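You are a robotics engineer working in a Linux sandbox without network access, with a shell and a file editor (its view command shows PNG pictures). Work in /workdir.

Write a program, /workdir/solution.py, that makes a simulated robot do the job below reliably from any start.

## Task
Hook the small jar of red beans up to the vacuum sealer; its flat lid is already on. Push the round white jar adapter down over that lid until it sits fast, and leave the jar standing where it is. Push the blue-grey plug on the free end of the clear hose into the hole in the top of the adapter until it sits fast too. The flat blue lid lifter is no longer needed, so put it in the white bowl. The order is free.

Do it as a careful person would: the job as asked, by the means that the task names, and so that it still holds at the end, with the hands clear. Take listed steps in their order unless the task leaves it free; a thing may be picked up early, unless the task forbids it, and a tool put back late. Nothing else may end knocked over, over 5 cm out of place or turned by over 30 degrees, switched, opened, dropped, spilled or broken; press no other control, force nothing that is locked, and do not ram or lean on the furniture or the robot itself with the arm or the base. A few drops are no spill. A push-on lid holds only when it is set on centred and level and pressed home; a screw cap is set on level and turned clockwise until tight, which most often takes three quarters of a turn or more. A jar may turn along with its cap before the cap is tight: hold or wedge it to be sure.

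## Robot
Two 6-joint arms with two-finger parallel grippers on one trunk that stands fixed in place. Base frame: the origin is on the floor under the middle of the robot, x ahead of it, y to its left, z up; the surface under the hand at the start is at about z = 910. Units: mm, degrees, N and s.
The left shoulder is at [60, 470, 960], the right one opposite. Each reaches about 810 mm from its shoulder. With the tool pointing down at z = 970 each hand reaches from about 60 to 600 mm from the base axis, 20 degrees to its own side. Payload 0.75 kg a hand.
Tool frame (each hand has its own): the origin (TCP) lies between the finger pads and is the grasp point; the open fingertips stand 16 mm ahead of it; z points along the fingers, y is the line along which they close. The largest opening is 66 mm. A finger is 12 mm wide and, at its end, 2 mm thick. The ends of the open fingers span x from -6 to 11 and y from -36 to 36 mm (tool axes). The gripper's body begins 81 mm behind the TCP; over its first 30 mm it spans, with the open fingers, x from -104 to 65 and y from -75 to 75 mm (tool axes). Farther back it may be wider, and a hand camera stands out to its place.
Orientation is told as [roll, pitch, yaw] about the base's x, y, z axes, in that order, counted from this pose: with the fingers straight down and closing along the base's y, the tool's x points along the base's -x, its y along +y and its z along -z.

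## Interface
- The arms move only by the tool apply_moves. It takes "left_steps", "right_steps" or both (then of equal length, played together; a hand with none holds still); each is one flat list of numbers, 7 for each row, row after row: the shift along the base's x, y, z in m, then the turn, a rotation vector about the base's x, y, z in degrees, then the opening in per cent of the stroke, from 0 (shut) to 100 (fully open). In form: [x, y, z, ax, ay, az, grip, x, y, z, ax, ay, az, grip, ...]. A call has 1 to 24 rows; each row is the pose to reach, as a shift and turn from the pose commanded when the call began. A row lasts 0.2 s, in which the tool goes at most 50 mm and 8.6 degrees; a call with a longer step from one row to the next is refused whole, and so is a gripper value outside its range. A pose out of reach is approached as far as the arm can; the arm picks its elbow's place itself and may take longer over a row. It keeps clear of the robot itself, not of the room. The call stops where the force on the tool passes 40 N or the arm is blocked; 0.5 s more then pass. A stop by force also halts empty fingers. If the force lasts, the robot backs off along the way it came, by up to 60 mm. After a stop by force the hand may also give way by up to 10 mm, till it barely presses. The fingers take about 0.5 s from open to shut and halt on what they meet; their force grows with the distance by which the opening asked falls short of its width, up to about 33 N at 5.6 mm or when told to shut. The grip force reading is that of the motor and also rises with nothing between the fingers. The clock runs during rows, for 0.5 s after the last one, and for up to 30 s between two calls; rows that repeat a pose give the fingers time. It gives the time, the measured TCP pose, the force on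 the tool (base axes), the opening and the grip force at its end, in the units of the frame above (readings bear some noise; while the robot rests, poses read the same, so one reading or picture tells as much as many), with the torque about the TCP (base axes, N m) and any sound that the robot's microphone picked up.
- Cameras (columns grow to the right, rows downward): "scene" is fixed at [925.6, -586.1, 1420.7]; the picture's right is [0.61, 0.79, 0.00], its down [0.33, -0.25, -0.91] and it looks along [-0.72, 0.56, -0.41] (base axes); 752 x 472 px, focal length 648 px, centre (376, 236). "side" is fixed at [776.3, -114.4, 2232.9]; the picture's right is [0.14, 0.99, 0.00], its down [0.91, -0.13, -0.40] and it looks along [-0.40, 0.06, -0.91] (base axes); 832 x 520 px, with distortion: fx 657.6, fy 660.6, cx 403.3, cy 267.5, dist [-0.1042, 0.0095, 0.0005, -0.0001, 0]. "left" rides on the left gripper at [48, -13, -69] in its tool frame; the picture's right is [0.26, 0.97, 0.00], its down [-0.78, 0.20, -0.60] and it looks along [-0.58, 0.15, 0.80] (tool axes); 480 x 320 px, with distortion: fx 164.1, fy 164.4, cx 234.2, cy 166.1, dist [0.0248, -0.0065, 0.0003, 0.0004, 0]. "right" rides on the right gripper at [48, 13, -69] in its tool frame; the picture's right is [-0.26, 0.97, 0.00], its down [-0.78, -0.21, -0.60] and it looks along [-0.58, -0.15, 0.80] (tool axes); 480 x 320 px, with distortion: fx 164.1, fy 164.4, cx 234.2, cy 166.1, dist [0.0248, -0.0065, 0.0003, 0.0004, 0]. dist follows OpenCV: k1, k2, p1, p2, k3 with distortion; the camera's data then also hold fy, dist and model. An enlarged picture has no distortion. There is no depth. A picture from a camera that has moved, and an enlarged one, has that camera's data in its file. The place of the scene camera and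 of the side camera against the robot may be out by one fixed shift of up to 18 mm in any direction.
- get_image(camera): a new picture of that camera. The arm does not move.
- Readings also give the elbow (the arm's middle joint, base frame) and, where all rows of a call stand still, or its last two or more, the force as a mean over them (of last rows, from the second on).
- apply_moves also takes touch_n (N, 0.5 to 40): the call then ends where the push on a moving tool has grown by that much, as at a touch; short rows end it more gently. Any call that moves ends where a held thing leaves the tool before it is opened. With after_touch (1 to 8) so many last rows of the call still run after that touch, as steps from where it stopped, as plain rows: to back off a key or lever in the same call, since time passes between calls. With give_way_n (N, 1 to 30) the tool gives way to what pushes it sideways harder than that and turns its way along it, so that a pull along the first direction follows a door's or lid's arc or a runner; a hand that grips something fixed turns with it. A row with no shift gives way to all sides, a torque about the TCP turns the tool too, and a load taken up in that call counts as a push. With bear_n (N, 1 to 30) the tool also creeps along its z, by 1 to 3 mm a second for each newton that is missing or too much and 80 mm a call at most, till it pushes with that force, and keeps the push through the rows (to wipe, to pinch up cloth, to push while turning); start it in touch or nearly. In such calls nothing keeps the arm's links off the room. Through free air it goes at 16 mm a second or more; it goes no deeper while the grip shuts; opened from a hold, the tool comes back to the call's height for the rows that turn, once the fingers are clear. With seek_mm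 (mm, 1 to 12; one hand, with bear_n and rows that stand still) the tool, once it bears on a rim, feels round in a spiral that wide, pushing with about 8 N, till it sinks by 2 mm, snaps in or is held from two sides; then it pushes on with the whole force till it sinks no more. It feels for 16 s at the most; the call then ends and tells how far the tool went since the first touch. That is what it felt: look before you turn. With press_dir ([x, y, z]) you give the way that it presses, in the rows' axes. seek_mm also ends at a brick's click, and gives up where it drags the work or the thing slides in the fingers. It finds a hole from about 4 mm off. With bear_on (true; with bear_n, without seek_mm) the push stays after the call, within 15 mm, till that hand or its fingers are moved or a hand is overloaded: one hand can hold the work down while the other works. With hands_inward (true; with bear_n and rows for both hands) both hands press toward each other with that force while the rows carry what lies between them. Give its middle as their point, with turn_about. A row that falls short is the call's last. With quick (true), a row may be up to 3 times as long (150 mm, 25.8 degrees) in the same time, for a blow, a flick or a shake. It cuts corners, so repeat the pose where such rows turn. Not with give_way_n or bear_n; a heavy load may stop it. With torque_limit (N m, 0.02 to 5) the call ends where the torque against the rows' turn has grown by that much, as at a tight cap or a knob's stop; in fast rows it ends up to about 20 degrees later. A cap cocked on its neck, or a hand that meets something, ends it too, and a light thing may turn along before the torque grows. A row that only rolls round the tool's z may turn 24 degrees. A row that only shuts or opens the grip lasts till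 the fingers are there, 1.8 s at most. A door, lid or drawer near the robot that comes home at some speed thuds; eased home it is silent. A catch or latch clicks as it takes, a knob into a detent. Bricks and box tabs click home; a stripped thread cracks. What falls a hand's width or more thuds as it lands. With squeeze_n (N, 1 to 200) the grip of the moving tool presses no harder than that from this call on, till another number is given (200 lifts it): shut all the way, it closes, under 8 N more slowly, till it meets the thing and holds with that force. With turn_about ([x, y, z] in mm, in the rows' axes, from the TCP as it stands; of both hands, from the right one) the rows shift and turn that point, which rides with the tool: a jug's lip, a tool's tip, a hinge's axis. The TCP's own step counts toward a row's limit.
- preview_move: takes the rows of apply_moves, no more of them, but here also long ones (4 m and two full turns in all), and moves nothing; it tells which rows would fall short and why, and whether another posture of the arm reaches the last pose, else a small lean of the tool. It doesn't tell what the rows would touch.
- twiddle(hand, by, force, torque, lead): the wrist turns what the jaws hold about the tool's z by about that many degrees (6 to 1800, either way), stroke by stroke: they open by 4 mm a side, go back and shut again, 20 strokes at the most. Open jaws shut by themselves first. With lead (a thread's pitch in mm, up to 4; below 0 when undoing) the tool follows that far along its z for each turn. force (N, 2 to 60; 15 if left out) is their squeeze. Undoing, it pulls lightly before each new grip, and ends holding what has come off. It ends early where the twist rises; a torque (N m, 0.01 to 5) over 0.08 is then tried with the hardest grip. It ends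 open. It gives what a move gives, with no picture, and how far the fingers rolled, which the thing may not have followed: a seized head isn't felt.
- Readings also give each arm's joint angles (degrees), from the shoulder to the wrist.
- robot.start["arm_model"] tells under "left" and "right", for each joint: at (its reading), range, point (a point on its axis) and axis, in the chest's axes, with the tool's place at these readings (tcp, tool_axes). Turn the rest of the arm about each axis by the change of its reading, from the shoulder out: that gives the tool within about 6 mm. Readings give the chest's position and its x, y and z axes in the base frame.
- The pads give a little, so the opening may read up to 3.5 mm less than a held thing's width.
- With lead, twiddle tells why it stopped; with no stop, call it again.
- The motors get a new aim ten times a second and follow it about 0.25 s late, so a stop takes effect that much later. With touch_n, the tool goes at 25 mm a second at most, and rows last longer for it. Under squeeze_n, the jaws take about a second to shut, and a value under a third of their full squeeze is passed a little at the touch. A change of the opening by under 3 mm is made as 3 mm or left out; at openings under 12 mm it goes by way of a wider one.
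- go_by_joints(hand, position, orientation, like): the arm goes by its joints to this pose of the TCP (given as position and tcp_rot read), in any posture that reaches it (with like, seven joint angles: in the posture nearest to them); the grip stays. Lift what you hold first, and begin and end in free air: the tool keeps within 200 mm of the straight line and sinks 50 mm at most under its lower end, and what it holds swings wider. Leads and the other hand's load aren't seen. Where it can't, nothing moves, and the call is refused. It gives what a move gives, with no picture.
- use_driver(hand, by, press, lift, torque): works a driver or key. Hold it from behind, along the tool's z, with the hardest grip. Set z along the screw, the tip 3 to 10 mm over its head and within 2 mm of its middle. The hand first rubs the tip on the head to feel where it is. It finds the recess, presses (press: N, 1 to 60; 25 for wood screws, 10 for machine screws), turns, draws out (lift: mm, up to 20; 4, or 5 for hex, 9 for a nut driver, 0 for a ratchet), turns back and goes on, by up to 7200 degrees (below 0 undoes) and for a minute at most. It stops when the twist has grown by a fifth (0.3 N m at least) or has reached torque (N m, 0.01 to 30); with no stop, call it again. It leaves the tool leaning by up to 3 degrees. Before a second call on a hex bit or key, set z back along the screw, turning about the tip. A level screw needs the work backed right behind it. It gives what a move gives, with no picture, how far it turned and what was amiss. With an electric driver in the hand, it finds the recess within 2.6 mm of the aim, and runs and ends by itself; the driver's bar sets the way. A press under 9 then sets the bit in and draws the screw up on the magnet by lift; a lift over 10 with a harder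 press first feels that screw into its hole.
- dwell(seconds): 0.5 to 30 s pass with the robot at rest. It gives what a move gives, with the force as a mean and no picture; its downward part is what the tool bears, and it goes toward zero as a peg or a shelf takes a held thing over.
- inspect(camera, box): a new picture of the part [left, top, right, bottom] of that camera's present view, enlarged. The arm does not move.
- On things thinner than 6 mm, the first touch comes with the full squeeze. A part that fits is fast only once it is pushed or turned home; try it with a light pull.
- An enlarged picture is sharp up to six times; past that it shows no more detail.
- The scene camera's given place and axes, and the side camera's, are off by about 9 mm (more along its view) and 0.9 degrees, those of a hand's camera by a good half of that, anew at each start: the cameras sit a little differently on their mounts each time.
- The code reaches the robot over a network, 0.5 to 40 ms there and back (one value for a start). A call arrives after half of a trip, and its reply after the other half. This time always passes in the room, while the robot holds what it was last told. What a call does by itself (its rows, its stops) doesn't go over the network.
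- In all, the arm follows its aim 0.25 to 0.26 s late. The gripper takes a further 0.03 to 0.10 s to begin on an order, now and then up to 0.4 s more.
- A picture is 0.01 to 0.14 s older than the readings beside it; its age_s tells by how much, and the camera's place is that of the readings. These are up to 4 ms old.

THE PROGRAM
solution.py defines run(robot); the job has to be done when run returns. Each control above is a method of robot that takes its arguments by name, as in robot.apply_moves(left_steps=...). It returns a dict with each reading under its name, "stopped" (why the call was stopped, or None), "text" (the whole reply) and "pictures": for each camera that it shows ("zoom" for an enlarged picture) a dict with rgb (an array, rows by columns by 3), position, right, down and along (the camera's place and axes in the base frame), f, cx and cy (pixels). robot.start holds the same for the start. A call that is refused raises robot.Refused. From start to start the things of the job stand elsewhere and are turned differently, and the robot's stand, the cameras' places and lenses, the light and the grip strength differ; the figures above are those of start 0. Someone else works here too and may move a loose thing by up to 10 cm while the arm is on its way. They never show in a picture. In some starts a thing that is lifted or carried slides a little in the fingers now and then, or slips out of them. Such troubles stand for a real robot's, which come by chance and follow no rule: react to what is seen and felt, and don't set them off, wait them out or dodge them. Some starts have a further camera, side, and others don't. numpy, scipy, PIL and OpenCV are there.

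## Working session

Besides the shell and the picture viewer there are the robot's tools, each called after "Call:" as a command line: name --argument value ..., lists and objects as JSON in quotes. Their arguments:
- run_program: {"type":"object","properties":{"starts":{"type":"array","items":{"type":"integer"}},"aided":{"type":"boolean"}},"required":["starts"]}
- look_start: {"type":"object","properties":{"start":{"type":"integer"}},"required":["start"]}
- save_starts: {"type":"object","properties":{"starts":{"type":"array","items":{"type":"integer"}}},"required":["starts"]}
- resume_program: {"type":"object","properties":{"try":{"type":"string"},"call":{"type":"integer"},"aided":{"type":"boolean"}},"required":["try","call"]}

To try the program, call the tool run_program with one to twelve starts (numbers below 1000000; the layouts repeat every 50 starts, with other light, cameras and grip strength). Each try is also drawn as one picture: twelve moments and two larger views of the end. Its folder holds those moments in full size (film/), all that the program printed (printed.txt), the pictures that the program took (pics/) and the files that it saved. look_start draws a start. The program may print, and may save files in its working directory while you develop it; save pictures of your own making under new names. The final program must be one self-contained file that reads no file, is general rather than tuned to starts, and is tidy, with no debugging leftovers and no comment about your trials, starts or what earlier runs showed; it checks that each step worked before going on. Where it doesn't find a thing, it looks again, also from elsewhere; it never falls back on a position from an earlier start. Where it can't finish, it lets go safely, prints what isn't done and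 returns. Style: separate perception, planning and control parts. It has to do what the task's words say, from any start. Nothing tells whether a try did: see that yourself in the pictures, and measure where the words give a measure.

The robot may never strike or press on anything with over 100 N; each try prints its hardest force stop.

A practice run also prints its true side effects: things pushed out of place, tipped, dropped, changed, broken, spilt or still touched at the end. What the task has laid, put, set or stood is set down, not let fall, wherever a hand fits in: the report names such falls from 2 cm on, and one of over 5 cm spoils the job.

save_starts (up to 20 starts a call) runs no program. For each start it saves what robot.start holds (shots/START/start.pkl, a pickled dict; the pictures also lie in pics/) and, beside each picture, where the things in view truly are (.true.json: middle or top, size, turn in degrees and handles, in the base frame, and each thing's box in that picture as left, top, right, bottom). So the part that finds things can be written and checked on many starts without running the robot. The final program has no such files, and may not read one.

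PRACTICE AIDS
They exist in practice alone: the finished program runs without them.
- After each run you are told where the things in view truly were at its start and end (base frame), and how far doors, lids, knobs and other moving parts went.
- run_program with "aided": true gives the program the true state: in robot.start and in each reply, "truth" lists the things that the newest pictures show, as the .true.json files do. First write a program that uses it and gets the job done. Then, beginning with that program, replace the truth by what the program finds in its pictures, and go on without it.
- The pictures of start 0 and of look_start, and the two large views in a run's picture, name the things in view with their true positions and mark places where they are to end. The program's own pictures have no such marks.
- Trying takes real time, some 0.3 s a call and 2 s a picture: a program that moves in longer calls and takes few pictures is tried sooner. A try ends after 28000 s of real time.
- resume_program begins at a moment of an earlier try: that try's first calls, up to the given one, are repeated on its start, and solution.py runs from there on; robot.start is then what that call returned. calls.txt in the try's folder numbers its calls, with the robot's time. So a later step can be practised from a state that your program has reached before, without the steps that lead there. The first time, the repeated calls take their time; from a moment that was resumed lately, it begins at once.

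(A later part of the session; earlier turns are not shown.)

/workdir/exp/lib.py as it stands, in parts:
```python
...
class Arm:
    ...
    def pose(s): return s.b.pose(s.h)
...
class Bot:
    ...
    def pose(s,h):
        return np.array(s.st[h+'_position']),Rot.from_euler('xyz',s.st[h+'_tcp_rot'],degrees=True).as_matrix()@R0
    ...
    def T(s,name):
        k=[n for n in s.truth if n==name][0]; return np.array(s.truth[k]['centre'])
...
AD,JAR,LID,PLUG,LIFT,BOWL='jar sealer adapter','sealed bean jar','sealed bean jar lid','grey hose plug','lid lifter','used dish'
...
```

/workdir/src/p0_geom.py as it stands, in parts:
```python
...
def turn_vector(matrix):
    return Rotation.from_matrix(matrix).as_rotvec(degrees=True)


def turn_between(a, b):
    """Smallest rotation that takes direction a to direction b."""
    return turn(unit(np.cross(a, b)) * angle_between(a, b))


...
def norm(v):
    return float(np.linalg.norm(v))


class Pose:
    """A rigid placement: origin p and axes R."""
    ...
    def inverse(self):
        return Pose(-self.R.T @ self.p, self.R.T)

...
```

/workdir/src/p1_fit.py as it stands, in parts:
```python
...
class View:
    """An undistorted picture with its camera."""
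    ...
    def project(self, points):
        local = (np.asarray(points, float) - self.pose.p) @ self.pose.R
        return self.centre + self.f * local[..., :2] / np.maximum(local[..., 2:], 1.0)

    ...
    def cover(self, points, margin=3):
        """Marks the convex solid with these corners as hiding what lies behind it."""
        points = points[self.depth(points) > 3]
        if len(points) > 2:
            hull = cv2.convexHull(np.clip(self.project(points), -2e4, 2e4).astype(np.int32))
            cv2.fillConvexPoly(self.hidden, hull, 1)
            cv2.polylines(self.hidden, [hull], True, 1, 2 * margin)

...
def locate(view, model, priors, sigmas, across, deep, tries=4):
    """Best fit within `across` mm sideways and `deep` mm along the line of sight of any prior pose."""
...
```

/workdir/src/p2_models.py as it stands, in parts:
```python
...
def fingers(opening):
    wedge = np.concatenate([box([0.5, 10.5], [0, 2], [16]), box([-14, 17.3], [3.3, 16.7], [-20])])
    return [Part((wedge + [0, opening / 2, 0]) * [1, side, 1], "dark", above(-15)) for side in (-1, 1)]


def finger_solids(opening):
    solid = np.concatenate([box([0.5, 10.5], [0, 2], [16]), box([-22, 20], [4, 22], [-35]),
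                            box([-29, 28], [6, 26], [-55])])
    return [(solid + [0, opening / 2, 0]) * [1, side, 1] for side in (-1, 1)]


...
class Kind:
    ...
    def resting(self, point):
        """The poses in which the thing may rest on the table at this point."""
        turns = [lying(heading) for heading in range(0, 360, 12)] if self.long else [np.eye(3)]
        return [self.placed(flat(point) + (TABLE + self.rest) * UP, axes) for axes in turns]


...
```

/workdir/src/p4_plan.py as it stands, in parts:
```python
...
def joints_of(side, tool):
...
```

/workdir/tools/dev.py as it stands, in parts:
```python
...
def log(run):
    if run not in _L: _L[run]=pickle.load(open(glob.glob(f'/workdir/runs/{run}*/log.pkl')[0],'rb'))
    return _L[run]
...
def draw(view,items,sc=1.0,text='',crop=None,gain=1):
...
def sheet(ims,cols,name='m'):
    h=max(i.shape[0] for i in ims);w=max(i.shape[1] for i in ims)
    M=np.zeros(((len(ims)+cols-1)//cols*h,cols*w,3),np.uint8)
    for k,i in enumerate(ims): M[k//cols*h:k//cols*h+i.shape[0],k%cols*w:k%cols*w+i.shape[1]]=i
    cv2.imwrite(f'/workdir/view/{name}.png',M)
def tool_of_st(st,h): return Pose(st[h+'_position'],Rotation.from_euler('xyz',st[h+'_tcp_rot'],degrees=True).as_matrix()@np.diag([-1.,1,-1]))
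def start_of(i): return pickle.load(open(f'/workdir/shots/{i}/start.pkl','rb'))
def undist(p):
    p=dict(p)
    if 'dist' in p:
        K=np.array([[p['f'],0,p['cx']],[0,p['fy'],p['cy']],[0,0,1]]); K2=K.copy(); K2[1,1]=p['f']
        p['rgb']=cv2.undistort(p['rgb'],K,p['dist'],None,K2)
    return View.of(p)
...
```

View /workdir/view/m.png

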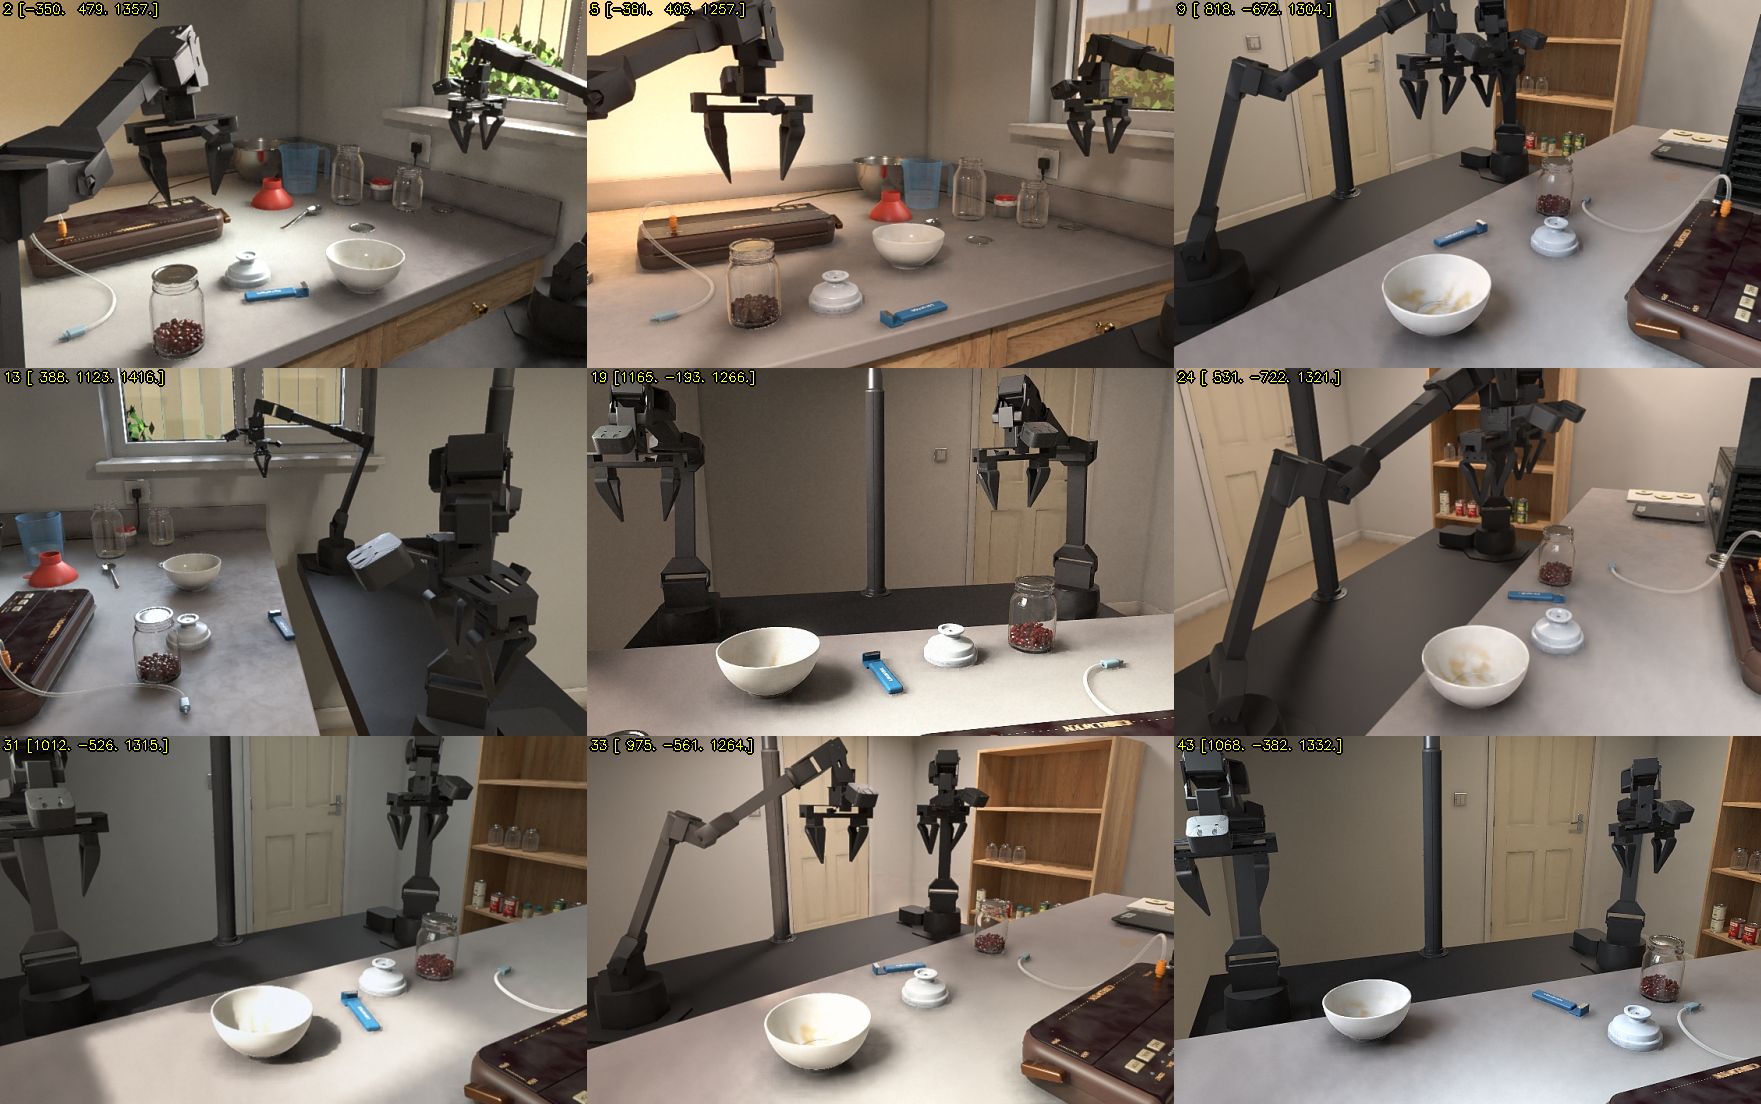

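```bash
cd /workdir && cat > /tmp/a.py <<'E'
exec(open('/workdir/tools/dev.py').read())
for e in log('015_start0')[:40]:
    if e['name']=='inspect':
        z=e['r']['pictures']['zoom']; print(e['n'],e['tag'],e['kw'],z['rgb'].shape,z['f'],z['cx'],z['cy'],z['along'],list(e['r'].keys())[:3],[k for k in z if k not in('rgb','f','cx','cy','along','right','down','position')])
e=log('015_start0')[0]; print(e['r']['text']); print(e['r'].keys())
for run in ('009_start31','014_start31'):
  for e in log(run):
    if 'bear_n' in e['kw']:
        t=e['r']['text']; print(run,e['n'],e['kw']['bear_n'],e['st']['left_position'],e['st']['left_tcp_rot'],e['st']['left_ft_force'],e['r']['stopped'],[l for l in t.split('\n') if not l.startswith(('left_','right_','chest'))])
print({k:v for k,v in log('014_start31')[-1]['truth'].items() if k in('grey hose plug','jar sealer adapter','sealed bean jar','lid lifter','sealed bean jar lid')})
E
python /tmp/a.py; cat runs/014_start31/printed.txt | cut -c1-260 | head -70; cat tools/shape.py
```

```text
1 fingers {'camera': 'left', 'box': [90, 60, 390, 260]} (320, 480, 3) 265.2 231.1 169.6 [ 0.57  0.16 -0.8 ] ['stopped', 'text', '1.62 times; it has an f, cx and cy of its own'] ['age_s']
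2 fingers {'camera': 'right', 'box': [90, 60, 390, 260]} (320, 480, 3) 265.2 231.1 169.6 [ 0.57 -0.15 -0.81] ['stopped', 'text', '1.62 times; it has an f, cx and cy of its own'] ['age_s']
4 lid {'camera': 'left', 'box': [150, 48, 319, 161]} (320, 480, 3) 468.7 239.2 333.8 [ 0.71 -0.5  -0.5 ] ['stopped', 'text', '2.86 times; it has an f, cx and cy of its own'] ['age_s']
5 jar {'camera': 'left', 'box': [132, 0, 348, 144]} (320, 480, 3) 368.2 227.4 366.6 [ 0.71 -0.5  -0.5 ] ['stopped', 'text', '2.24 times; it has an f, cx and cy of its own'] ['age_s']
8 lid {'camera': 'left', 'box': [152, 46, 314, 153]} (320, 480, 3) 488.7 243.6 356.0 [ 0.81 -0.58 -0.07] ['stopped', 'text', '2.98 times; it has an f, cx and cy of its own'] ['age_s']
12 plug {'camera': 'left', 'box': [194, 60, 274, 113]} (320, 480, 3) 988.5 241.1 635.3 [ 0.33 -0.49 -0.81] ['stopped', 'text', '6.02 times; it has an f, cx and cy of its own'] ['age_s']
15 lid {'camera': 'right', 'box': [164, 57, 308, 153]} (320, 480, 3) 549.4 234.1 362.4 [ 0.53  0.85 -0.09] ['stopped', 'text', '3.35 times; it has an f, cx and cy of its own'] ['age_s']
16 jar {'camera': 'right', 'box': [121, 0, 332, 140]} (320, 480, 3) 376.7 257.3 375.2 [ 0.53  0.85 -0.09] ['stopped', 'text', '2.30 times; it has an f, cx and cy of its own'] ['age_s']
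20 ad {'camera': 'right', 'box': [168, 48, 299, 136]} (320, 480, 3) 603.8 242.6 429.7 [ 0.75  0.64 -0.16] ['stopped', 'text', '3.68 times; it has an f, cx and cy of its own'] ['age_s']
24 lift {'camera': 'right', 'box': [154, 35, 310, 139]} (320, 480, 3) 507.8 246.7 401.6 [ 0.48  0.67 -0.56] ['stopped', 'text', '3.09 times; it has an f, cx and cy of its own'] ['age_s']
27 bowl {'camera': 'right', 'box': [130, 13, 330, 146]} (320, 480, 3) 397.1 250.1 366.1 [ 0.65  0.34 -0.68] ['stopped', 'text', '2.42 times; it has an f, cx and cy of its own'] ['age_s']
30 bowl {'camera': 'right', 'box': [139, 17, 327, 142]} (320, 480, 3) 422.2 243.2 379.2 [ 0.85  0.51 -0.15] ['stopped', 'text', '2.57 times; it has an f, cx and cy of its own'] ['age_s']
32 n jar {'camera': 'scene', 'box': [458, 201, 616, 300]} (472, 752, 3) 3086.1 -390.3 167.0 [-0.72  0.56 -0.41] ['stopped', 'text', '4.76 times; it has an f, cx and cy of its own'] ['age_s']
33 apter {'camera': 'scene', 'box': [450, 307, 575, 386]} (472, 752, 3) 3874.0 -439.5 -424.2 [-0.72  0.56 -0.41] ['stopped', 'text', '5.97 times; it has an f, cx and cy of its own'] ['age_s']
34  plug {'camera': 'scene', 'box': [578, 239, 703, 318]} (472, 752, 3) 3874.0 -1204.3 -17.9 [-0.72  0.56 -0.41] ['stopped', 'text', '5.97 times; it has an f, cx and cy of its own'] ['age_s']
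35 ifter {'camera': 'scene', 'box': [375, 259, 501, 338]} (472, 752, 3) 3869.8 6.0 -137.0 [-0.72  0.56 -0.41] ['stopped', 'text', '5.97 times; it has an f, cx and cy of its own'] ['age_s']
36  dish {'camera': 'scene', 'box': [243, 300, 448, 429]} (472, 752, 3) 2372.5 487.6 -234.2 [-0.72  0.56 -0.41] ['stopped', 'text', '3.66 times; it has an f, cx and cy of its own'] ['age_s']
37 n jar {'camera': 'side', 'box': [452, 259, 591, 346]} (518, 832, 3) 3883.8 -287.8 51.3 [-0.4   0.06 -0.91] ['stopped', 'text', '5.91 times; it has an f, cx and cy of its own'] ['age_s']
38 apter {'camera': 'side', 'box': [366, 338, 505, 424]} (518, 832, 3) 3906.2 222.9 -416.0 [-0.4   0.06 -0.91] ['stopped', 'text', '5.94 times; it has an f, cx and cy of its own'] ['age_s']
39  plug {'camera': 'side', 'box': [527, 306, 666, 392]} (518, 832, 3) 3799.4 -717.9 -217.3 [-0.4   0.06 -0.91] ['stopped', 'text', '5.78 times; it has an f, cx and cy of its own'] ['age_s']
40 ifter {'camera': 'side', 'box': [366, 258, 505, 344]} (518, 832, 3) 3923.7 222.9 59.3 [-0.4   0.06 -0.91] ['stopped', 'text', '5.97 times; it has an f, cx and cy of its own'] ['age_s']
1.62 times; it has an f, cx and cy of its own
dict_keys(['stopped', 'text', '1.62 times; it has an f, cx and cy of its own', 'truth', 'pictures'])
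009_start31 10 5 [373.8, 204.1, 1078.1] [0.0, -11.6, -40.0] [11.6, -9.2, 15.1] None ['time_s: 59.4', "left joints allow a turn about the tool's z of: [170.0, -170.0]", 'stops so far: 1, the hardest at 40 N']
009_start31 12 10 [373.4, 204.5, 1078.0] [0.0, -12.9, -40.0] [10.1, -8.3, 19.7] None ['time_s: 62.4', "left joints allow a turn about the tool's z of: [170.0, -170.0]", 'stops so far: 1, the hardest at 40 N']
009_start31 14 15 [373.0, 204.6, 1078.2] [0.0, -14.2, -40.0] [9.3, -8.0, 26.8] None ['time_s: 65.4', "left joints allow a turn about the tool's z of: [170.0, -170.0]", 'heard: snap', 'stops so far: 1, the hardest at 40 N']
009_start31 16 20 [373.0, 204.6, 1078.2] [-0.1, -14.9, -40.0] [9.6, -7.4, 32.9] None ['time_s: 68.4', "left joints allow a turn about the tool's z of: [170.0, -170.0]", 'stops so far: 1, the hardest at 40 N']
009_start31 18 25 [374.5, 206.8, 1080.5] [0.3, -16.0, -39.9] [-3.2, 3.8, 0.9] stopped in row 12 (left hand): the force on the tool passed its limit at 40 N (the readings are from after the stop); the commanded pose is now the measured one ['time_s: 71.5', "left joints allow a turn about the tool's z of: [170.0, -170.0]", 'stops so far: 2, the hardest at 40 N', 'stopped in row 12 (left hand): the force on the tool passed its limit at 40 N (the readings are from after the stop); the commanded pose is now the measured one']
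014_start31 25 5 [365.0, 205.3, 1091.3] [-2.4, -80.0, -75.2] [-1.5, -0.1, 12.1] None ['time_s: 116.0', "left joints allow a turn about the tool's z of: [60.0, -290.0]", 'stops so far: 2, the hardest at 40 N']
014_start31 27 10 [364.9, 205.1, 1091.3] [1.1, -80.1, -78.9] [0.7, -0.3, 16.4] None ['time_s: 118.2', "left joints allow a turn about the tool's z of: [50.0, -290.0]", 'stops so far: 2, the hardest at 40 N']
014_start31 29 15 [364.4, 205.2, 1091.2] [4.8, -80.5, -82.5] [-0.4, 0.5, 22.5] None ['time_s: 120.4', "left joints allow a turn about the tool's z of: [50.0, -290.0]", 'stops so far: 2, the hardest at 40 N']
014_start31 31 20 [364.4, 205.1, 1086.7] [7.0, -81.1, -84.4] [-1.0, 0.7, 25.2] None ['time_s: 122.6', "left joints allow a turn about the tool's z of: [50.0, -290.0]", 'heard: snap', 'stops so far: 2, the hardest at 40 N']
{'sealed bean jar': {'name': 'sealed bean jar', 'centre': [375.0, 202.0, 971.0], 'size': [81.0, 81.0, 122.0], 'yaw': -18.0, 'tilt': 0, 'foot_top_z': [910.0, 1032.0]}, 'jar sealer adapter': {'name': 'jar sealer adapter', 'centre': [375.0, 202.0, 1044.0], 'size': [90.0, 90.0, 52.0], 'yaw': 2.0, 'tilt': 0, 'foot_top_z': [1018.0, 1070.0]}, 'lid lifter': {'name': 'lid lifter', 'centre': [434.0, -36.0, 919.0], 'size': [118.0, 32.0, 18.0], 'yaw': 163.0, 'tilt': 0, 'foot_top_z': [910.0, 928.0]}, 'grey hose plug': {'name': 'grey hose plug', 'centre': [375.0, 202.0, 1077.0], 'size': [12.0, 17.0, 39.0], 'yaw': 105.0, 'tilt': 2, 'foot_top_z': [1057.0, 1097.0]}}
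   truth se plug [374.0, 203.0, 1092.0] 105.0 2 [1072.0, 1112.0]
   truth adapter [375.0, 202.0, 1044.0] 2.0 0 [1018.0, 1070.0]
2  err [-1.1  0.2 -0.8] [ 0.3  0.1 -0.1] t 103.4 [363.6, 206.5, 1098.8] tilt 79.6 F [9.3, -0.6, 1.8] op 16.2 33.5 []
   truth se plug [374.0, 203.0, 1089.0] 105.0 3 [1069.0, 1109.0]
5 servo err [-0.9 -0.1  1.4] [-0.2 -0.2 -0. ] t 104.5 [363.7, 205.4, 1100.2] tilt 80.1 F [3.5, 1.1, 4.4] op 16.2 33.1 []
   truth se plug [374.0, 202.0, 1090.0] 105.0 2 [1071.0, 1110.0]
   truth adapter [375.0, 202.0, 1044.0] 2.0 0 [1018.0, 1070.0]
7 servo err [-1.2  0.4  2. ] [ 0.  -0.2  0.1] t 105.5 [363.5, 205.8, 1099.2] tilt 79.9 F [2.3, 0.9, 4.8] op 16.2 33.1 []
   truth se plug [374.0, 202.0, 1089.0] 105.0 3 [1069.0, 1109.0]
   truth adapter [375.0, 202.0, 1044.0] 2.0 0 [1018.0, 1070.0]
9 servo err [ 0.4 -0.8 -1.9] [0.1 0.1 0.1] t 106.5 [364.9, 205.0, 1095.3] tilt 79.8 F [0.1, -1.1, 6.0] op 16.2 33.2 []
   truth se plug [375.0, 202.0, 1086.0] 105.0 2 [1066.0, 1106.0]
   truth adapter [375.0, 202.0, 1044.0] 2.0 0 [1018.0, 1070.0]
11 servo err [-0.2  0.1  0.7] [-0.1  0.1  0.1] t 107.5 [364.7, 205.1, 1095.0] tilt 80.0 F [3.5, -1.5, 7.3] op 16.2 32.9 []
   truth se plug [375.0, 202.0, 1085.0] 105.0 2 [1065.0, 1105.0]
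   truth adapter [375.0, 202.0, 1044.0] 2.0 0 [1018.0, 1070.0]
13 servo err [-0.3  0.1  1.5] [-0.4 -0.2  0.2] t 108.5 [364.4, 205.2, 1094.5] tilt 80.3 F [2.5, -2.4, 8.4] op 16.2 32.4 []
   truth se plug [375.0, 202.0, 1085.0] 105.0 2 [1065.0, 1104.0]
   truth adapter [375.0, 202.0, 1044.0] 2.0 0 [1018.0, 1070.0]
15 servo err [-0.1  0.4  1.1] [-0.4  0.1  0. ] t 109.5 [364.3, 205.6, 1093.6] tilt 80.3 F [-5.0, -1.3, 5.3] op 16.2 33.3 []
   truth se plug [374.0, 202.0, 1084.0] 105.0 2 [1064.0, 1103.0]
   truth adapter [375.0, 202.0, 1044.0] 2.0 0 [1018.0, 1071.0]
17 servo err [-0.7 -0.1  2.3] [-0.5  0.2 -0.1] t 110.5 [364.6, 205.5, 1092.9] tilt 80.3 F [-9.3, -0.1, 4.5] op 16.2 32.8 []
   truth se plug [375.0, 202.0, 1083.0] 105.0 2 [1063.0, 1103.0]
   truth adapter [375.0, 202.0, 1044.0] 2.0 0 [1018.0, 1070.0]
19 servo err [ 0.3 -0.4  1.6] [-0.3 -0.1 -0.1] t 111.5 [364.9, 205.1, 1092.5] tilt 80.2 F [7.1, 2.0, 12.6] op 16.2 33.3 []
   truth se plug [375.0, 202.0, 1083.0] 105.0 2 [1063.0, 1103.0]
   truth adapter [375.0, 202.0, 1044.0] 2.0 0 [1018.0, 1071.0]
21 servo err [0.  0.  3.9] [-0.4 -0.4 -0. ] t 112.5 [364.9, 205.1, 1092.4] tilt 80.4 F [3.6, 0.7, 15.8] op 16.2 32.8 []
   truth se plug [375.0, 202.0, 1083.0] 105.0 2 [1063.0, 1103.0]
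   truth adapter [375.0, 202.0, 1044.0] 2.0 0 [1018.0, 1071.0]
23 servo err [-0.1  0.1  3.3] [-0.2 -0.4  0.1] t 113.8 [364.8, 205.2, 1091.7] tilt 80.2 F [4.0, 0.9, 17.9] op 16.2 32.7 []
   truth se plug [375.0, 202.0, 1082.0] 105.0 2 [1062.0, 1102.0]
   truth adapter [375.0, 202.0, 1044.0] 2.0 0 [1018.0, 1070.0]
25 bear 5 t 116.0 [365.0, 205.3, 1091.3] tilt 80.0 F [-1.5, -0.1, 12.1] op 16.2 33.0 []
   truth se plug [375.0, 202.0, 1081.0] 105.0 2 [1062.0, 1101.0]
   truth adapter [375.0, 202.0, 1044.0] 2.0 0 [1018.0, 1070.0]
27 bear 10 t 118.2 [364.9, 205.1, 1091.3] tilt 80.1 F [0.7, -0.3, 16.4] op 16.2 33.2 []
   truth se plug [375.0, 202.0, 1081.0] 105.0 2 [1062.0, 1101.0]
   truth adapter [375.0, 202.0, 1044.0] 2.0 0 [1018.0, 1070.0]
29 bear 15 t 120.4 [364.4, 205.2, 1091.2] tilt 80.5 F [-0.4, 0.5, 22.5] op 16.2 32.9 []
   truth se plug [375.0, 202.0, 1081.0] 105.0 2 [1061.0, 1101.0]
   truth adapter [375.0, 202.0, 1044.0] 2.0 0 [1018.0, 1070.0]
31 bear 20 t 122.6 [364.4, 205.1, 1086.7] tilt 81.2 F [-1.0, 0.7, 25.2] op 16.2 32.8 ['heard: snap']
   truth se plug [375.0, 202.0, 1077.0] 105.0 2 [1057.0, 1097.0]
   truth adapter [375.0, 202.0, 1044.0] 2.0 0 [1018.0, 1070.0]

exec(open('/workdir/tools/dev.py').read())
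from scipy.optimize import least_squares
def matches(view,model,pose,tol=1.5):
    o=Outline(view,model,pose,3.0); off,ev,st=edge_profiles(view,o,int(2.5*tol)+2)
    l,m,r=st[:,:-2],st[:,1:-1],st[:,2:]
    pk=ev[:,1:-1]*((m>=l)&(m>r))*view.shows(o.pixels)[:,None]
    pl=off[1:-1]+0.25*np.clip((r-l)/np.maximum(2*m-l-r,1e-9),-1,1)
    lk=pk*np.exp(-.5*(pl/tol)**2); b=lk.argmax(1); i=np.arange(len(b)); ok=lk[i,b]>.15
    return (o.pixels+pl[i,b][:,None]*o.normals)[ok],o.normals[ok],o.owners[ok],np.sqrt(lk[i,b][ok])
def tune(build,x0,sig,items,rounds=(3,2.2,1.6,1.2,1.0),rot=(4,4,.01)):
    x=np.array(x0,float); poses=[p for v,p in items]; views=[v for v,p in items]
    for tol in rounds:
        M=[matches(v,build(x),p,tol) for v,p in zip(views,poses)]
        for it in range(2):
            def res(k,model,pose):
                e,n,ow,w=M[k]; out=np.zeros(len(e))
                for j,part in enumerate(model):
                    s=ow==j
                    if s.any(): out[s]=np.sum(e[s]*n[s],1)-(n[s]@views[k].project(pose.at(part.corners)).T).max(1)
                return out
            m0=build(x); ms=[build(x+.05*e) for e in np.eye(len(x))]
            H=np.diag(1/np.square(sig)); g=-(x-x0)/np.square(sig); keep=[]
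            for k,p in enumerate(poses):
                r=res(k,m0,p); w=M[k][3]**2/(1+(r/(.6*tol))**2)*.3
                A=np.column_stack([(res(k,m,p)-r)/.05 for m in ms])
                B=np.column_stack([(res(k,m0,p.moved(e[:3],p.R@e[3:]))-r)/.02 for e in .02*np.eye(6)])
                Bi=np.linalg.inv(B.T@(B*w[:,None])+np.diag(1/np.square([10,10,10,*rot]))); AB=A.T@(B*w[:,None])
                H+=A.T@(A*w[:,None])-AB@Bi@AB.T; g+=-A.T@(w*r)+AB@Bi@(B.T@(w*r)); keep.append((Bi,AB,B.T@(w*r)))
            d=np.linalg.solve(H,g); d=d*min(1,1/np.abs(d).max()); x=x+d
            for k,(Bi,AB,br) in enumerate(keep):
                s=-Bi@(br+AB.T@d); poses[k]=poses[k].moved(s[:3],poses[k].R@s[3:])
    return x,np.sqrt(np.diag(np.linalg.inv(H))),poses
def zooms(run,sel):
    for e in log(run):
        p=e['r'].get('pictures',{}).get('zoom')
        if p is not None and sel(e): yield e,View.of(p)
def bbox(view,model,pose,m=15):
    px=view.project(pose.at(np.concatenate([p.corners for p in model]))); return np.r_[np.maximum(px.min(0)-m,0),np.minimum(px.max(0)+m,view.size)]
def show(view,model,pose,text='',W=440,H=330,gain=1.2):
    b=bbox(view,model,pose); sc=min(W/max(b[2]-b[0],20),H/max(b[3]-b[1],20),4)
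    im=draw(view,[(model,pose)],sc,text,b,gain); return im if im.size else np.zeros((10,10,3),'u1')
```

```bash
cd /workdir && cat > /tmp/a.py <<'E'
exec(open('/workdir/tools/dev.py').read())
ims=[]
for i in (0,5,9,19,24,31):
    s=start_of(i); v=undist(s['pictures']['left']); t=tool_of_st(s,'left')
    for f in finger_solids(66): v.cover(t.at(f),3)
    im=draw(v,[],1.2,'%d'%i); c,_=cv2.findContours(cv2.resize(v.hidden,None,fx=1.2,fy=1.2,interpolation=0),0,1); cv2.drawContours(im,c,-1,(0,255,0),1)
    for a in (-20,-10,0,10,20,30,40,50):
        p=v.project(v.pose.p+t.R@[-np.sin(np.radians(a)),0,np.cos(np.radians(a))]*100)*1.2; cv2.circle(im,(int(p[0]),int(p[1])),2,(0,0,255),-1); cv2.putText(im,str(a),(int(p[0])+4,int(p[1])),0,.35,(0,0,255))
    ims.append(im)
sheet(ims,3)
E
python /tmp/a.py
```

```text
(no output)
```

View /workdir/view/m.png

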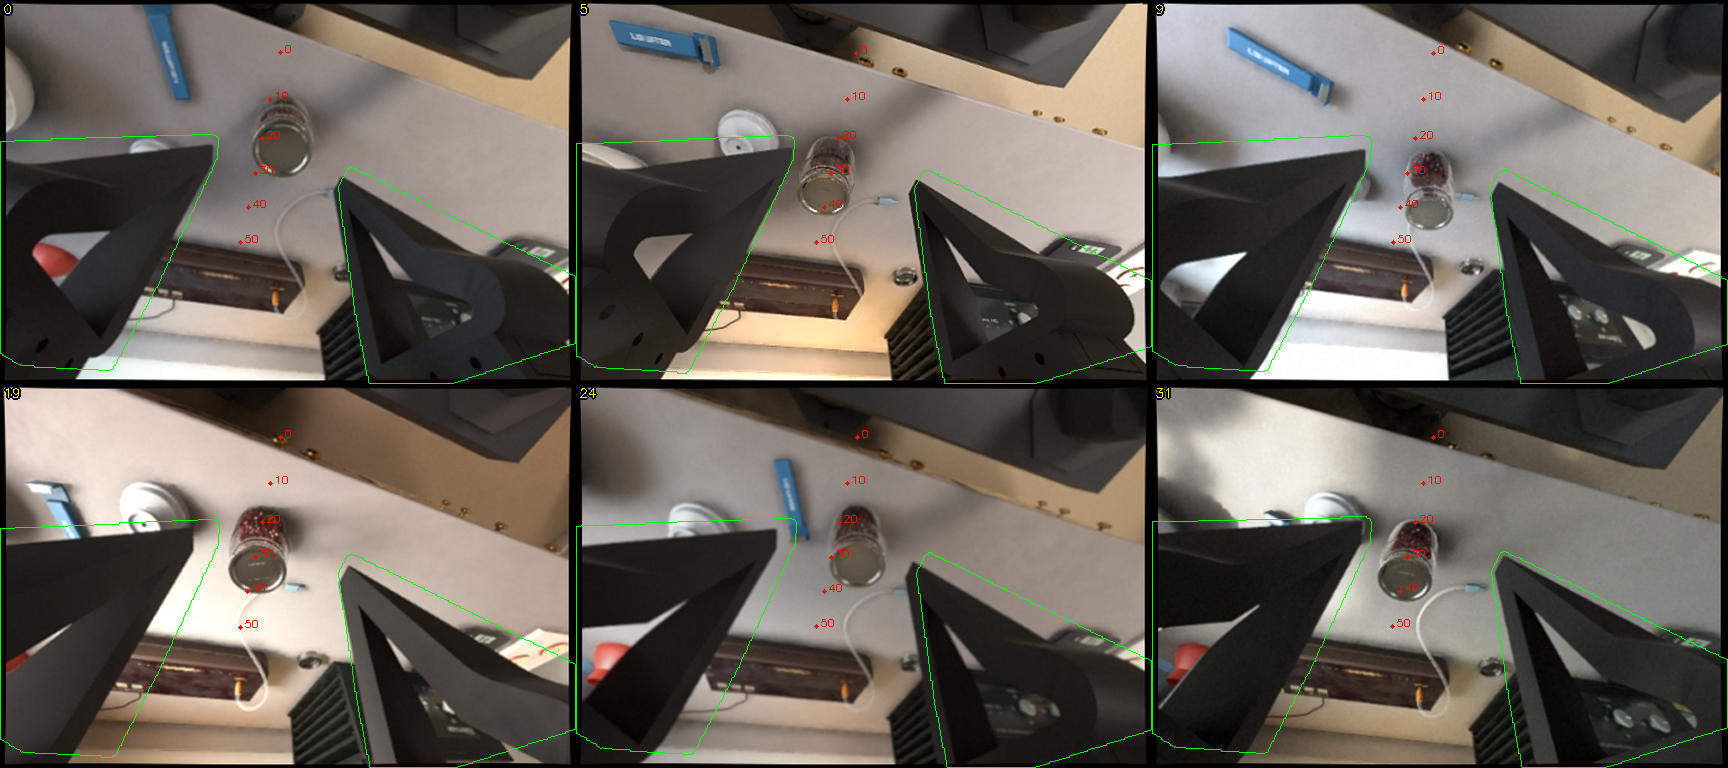

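```bash
cd /workdir && cat > /tmp/a.py <<'E'
exec(open('/workdir/tools/dev.py').read())
for run in ('015_start0','015_start2','015_start9'):
    C={}
    for e in log(run):
        z=e['r'].get('pictures',{}).get('zoom')
        if z is None or e['kw']['camera'] not in SHOULDERS: continue
        h=e['kw']['camera']; tool=tool_of_st(e['st'],h); v=View.of(z)
        if e['tag']=='fingers':
            f=locate(v,fingers(66),[tool*Pose([-1.5,0,-2.5])],[6,6,6,.5,.5,.5],14,16,8); C[h]=f.pose.inverse()*tool; print(run,h,'mount',C[h].p,turn_vector(C[h].R),'%.2f'%f.support); continue
        v.pose=tool*C[h]*tool.inverse()*v.pose
        for s in finger_solids(66): v.cover(tool.at(s),4)
        k,n,dz={'lid':(JAR,'sealed bean jar',63),'ad':(ADAPTER,'jar sealer adapter',-26),'bowl':(BOWL,'used dish',-34),'plug':(PLUG,'grey hose plug',0),'lift':(LIFTER,'lid lifter',0)}.get(e['tag'],(None,0,0))
        if k is None: continue
        p=np.array(e['truth'][n]['centre'])+[0,0,dz]
        if k.long:
            f=locate(v,k.model,k.resting(p),[20,20,20,8,4,4],25,25); print('   ',h,e['tag'],'%.2f'%f.support,'err',f.pose.at(k.middle)-p,'dist %.0f'%norm(p-tool.p)); continue
        f=locate(v,k.model,[Pose(p)],[20,20,20,4,4,.01],25,25)
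        S=turn_between(f.pose.axis,UP)
        print('   ',h,e['tag'],'%.2f'%f.support,'err',f.pose.p-p,'straight',tool.p+S@(f.pose.p-tool.p)-p,'skew w',turn_vector(S),'tool',tool.R.T@turn_vector(S),'sd',np.sqrt(np.diag(f.spread))[:5],'J',joints_of(h,tool).round())
E
python /tmp/a.py
```

```text
015_start0 left mount [ 4.91  1.58 -3.16] [ 0.21  0.55 -0.12] 0.97
015_start0 right mount [-2.09 -7.88  9.15] [-0.19  0.56 -0.29] 0.93
    left lid 0.83 err [ 0.09  1.33 -6.8 ] straight [ 1.79  1.7  -6.35] skew w [ 0.2  -0.94  0.  ] tool [-0.73 -0.52  0.33] sd [0.21 0.18 0.36 0.3  0.29] J [-44.  -6.  86.  -1.  75.   1.]
    left lid 0.86 err [ 2.48 -2.15 -6.65] straight [ 4.88 -6.18 -0.91] skew w [-2.93 -1.74  0.  ] tool [ 0.53 -3.3  -0.67] sd [0.43 0.4  0.29 0.17 0.17] J [-45. -30. 118.   1.  42.  -1.]
    left plug 0.85 err [-4.15  5.8   0.79] dist 188
    right lid 0.72 err [ 1.15  5.96 -6.66] straight [ 0.65  7.72 -4.66] skew w [1.17 0.33 0.  ] tool [-0.5  -0.94  0.57] sd [0.34 0.63 0.35 0.2  0.18] J [67. 31. 55. -0. 46.  1.]
    right ad 0.83 err [-3.23 -1.33 -0.92] straight [0.49 0.19 2.11] skew w [ 0.6  -1.47  0.  ] tool [ 0.5  -1.42 -0.51] sd [0.13 0.14 0.11 0.16 0.15] J [49. 11. 91.  0. 33. -0.]
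    right lift 0.95 err [-7.61  0.7  -4.55] dist 188
    right bowl 0.78 err [-9.53  3.51  1.04] straight [-2.59 -1.04  1.26] skew w [-1.1  -1.69  0.  ] tool [ 1.89 -0.59 -0.36] sd [0.29 0.25 0.23 0.25 0.31] J [41. 10. 64. -0. 95.  1.]
    right bowl 0.94 err [-7.26  2.47  0.02] straight [-3.27  2.23  2.3 ] skew w [-0.07 -1.19  0.  ] tool [ 0.57 -0.87 -0.59] sd [0.19 0.19 0.16 0.1  0.09] J [ 40. -38. 120.   1.  53.  -0.]
015_start2 left mount [ 5.78  0.28 -6.85] [ 0.29  0.76 -0.23] 0.96
015_start2 right mount [ 6.86 -1.26 -3.04] [ 0.05  0.61 -0.37] 0.89
    left lid 0.79 err [ 4.86  5.59 -5.57] straight [ 3.16  1.08 -4.86] skew w [-2.5   0.94  0.  ] tool [ 2.21 -1.12 -0.99] sd [0.25 0.19 0.39 0.3  0.3 ] J [-45. -11.  90.  -1.  76.   0.]
    left lid 0.83 err [ 4.81  1.16 -6.9 ] straight [ 4.2  -3.53 -3.61] skew w [-3.25  0.42  0.  ] tool [ 1.65 -2.   -2.01] sd [0.5  0.41 0.33 0.18 0.18] J [-46. -35. 120.   1.  45.  -1.]
    left plug 0.87 err [-1.11 12.27  0.47] dist 183
    right lid 0.77 err [ 0.64 -1.53 -6.97] straight [-1.02  1.97 -3.49] skew w [2.3  1.09 0.  ] tool [-1.23 -1.75  1.38] sd [0.25 0.57 0.3  0.17 0.18] J [69. 33. 51. -0. 47.  0.]
    right ad 0.85 err [-1.81 -4.83 -5.37] straight [-1.66  2.27 -0.77] skew w [ 2.74 -0.06  0.  ] tool [-1.23 -2.12  1.23] sd [0.14 0.16 0.11 0.16 0.15] J [49. 11. 91. -0. 33.  0.]
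    right lift 0.92 err [ 0.37 -4.82 -8.25] dist 187
    right bowl 0.74 err [-1.04 -6.79 -2.33] straight [-3.3  -3.92 -2.28] skew w [0.69 0.55 0.  ] tool [-0.85 -0.19  0.16] sd [0.27 0.27 0.24 0.25 0.25] J [51.  6. 69. -0. 94.  0.]
    right bowl 0.78 err [ 1.05 -3.46 -8.4 ] straight [-4.59 -0.69 -9.4 ] skew w [0.81 1.64 0.  ] tool [-1.32  0.45  1.18] sd [0.23 0.29 0.22 0.13 0.13] J [ 50. -38. 119.   1.  57.   0.]
015_start9 left mount [4.16 0.27 1.57] [0.11 0.68 0.03] 0.96
015_start9 right mount [  3.54   2.58 -10.13] [-0.02  0.74 -0.22] 0.99
    left lid 0.83 err [-9.05 -0.4  -4.24] straight [-3.4   3.94 -3.99] skew w [ 2.5  -3.26  0.  ] tool [-3.71 -0.6   1.66] sd [0.16 0.15 0.28 0.27 0.26] J [-43.  11.  69.  -1.  76.   0.]
    left lid 0.84 err [-1.98  5.51 -6.32] straight [ 1.94  5.25 -2.85] skew w [-0.18 -2.8   0.  ] tool [-1.16 -2.15  1.37] sd [0.4  0.32 0.27 0.16 0.15] J [-44. -12. 106.   1.  36.  -1.]
    left plug 0.82 err [-15.84  -6.01   2.79] dist 184
    right lid 0.88 err [0.65 6.73 3.57] straight [-4.17  8.68  2.92] skew w [1.28 3.17 0.  ] tool [-2.22  0.43  2.56] sd [0.36 0.56 0.33 0.18 0.18] J [60. 25. 61.  2. 45. -2.]
    right ad 0.88 err [1.09 4.15 4.44] straight [-5.03  9.6   4.7 ] skew w [2.22 2.5  0.  ] tool [-2.41  0.05  2.32] sd [0.16 0.16 0.12 0.17 0.16] J [47. 13. 88. -0. 35.  0.]
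    right lift 0.88 err [10.36  4.64 -4.89] dist 194
    right bowl 0.73 err [ 7.76 -7.51  0.9 ] straight [-3.02  0.59 -0.43] skew w [1.99 2.65 0.  ] tool [-2.77  1.74  0.5 ] sd [0.33 0.25 0.25 0.27 0.27] J [21. 15. 59.  0. 96. -0.]
    right bowl 0.84 err [ 7.82 -5.18  3.2 ] straight [-3.93  4.25 -3.07] skew w [2.8  3.49 0.  ] tool [-2.69  2.24  2.78] sd [0.34 0.21 0.22 0.15 0.11] J [ 21. -32. 118.   0.  49.  -0.]
```

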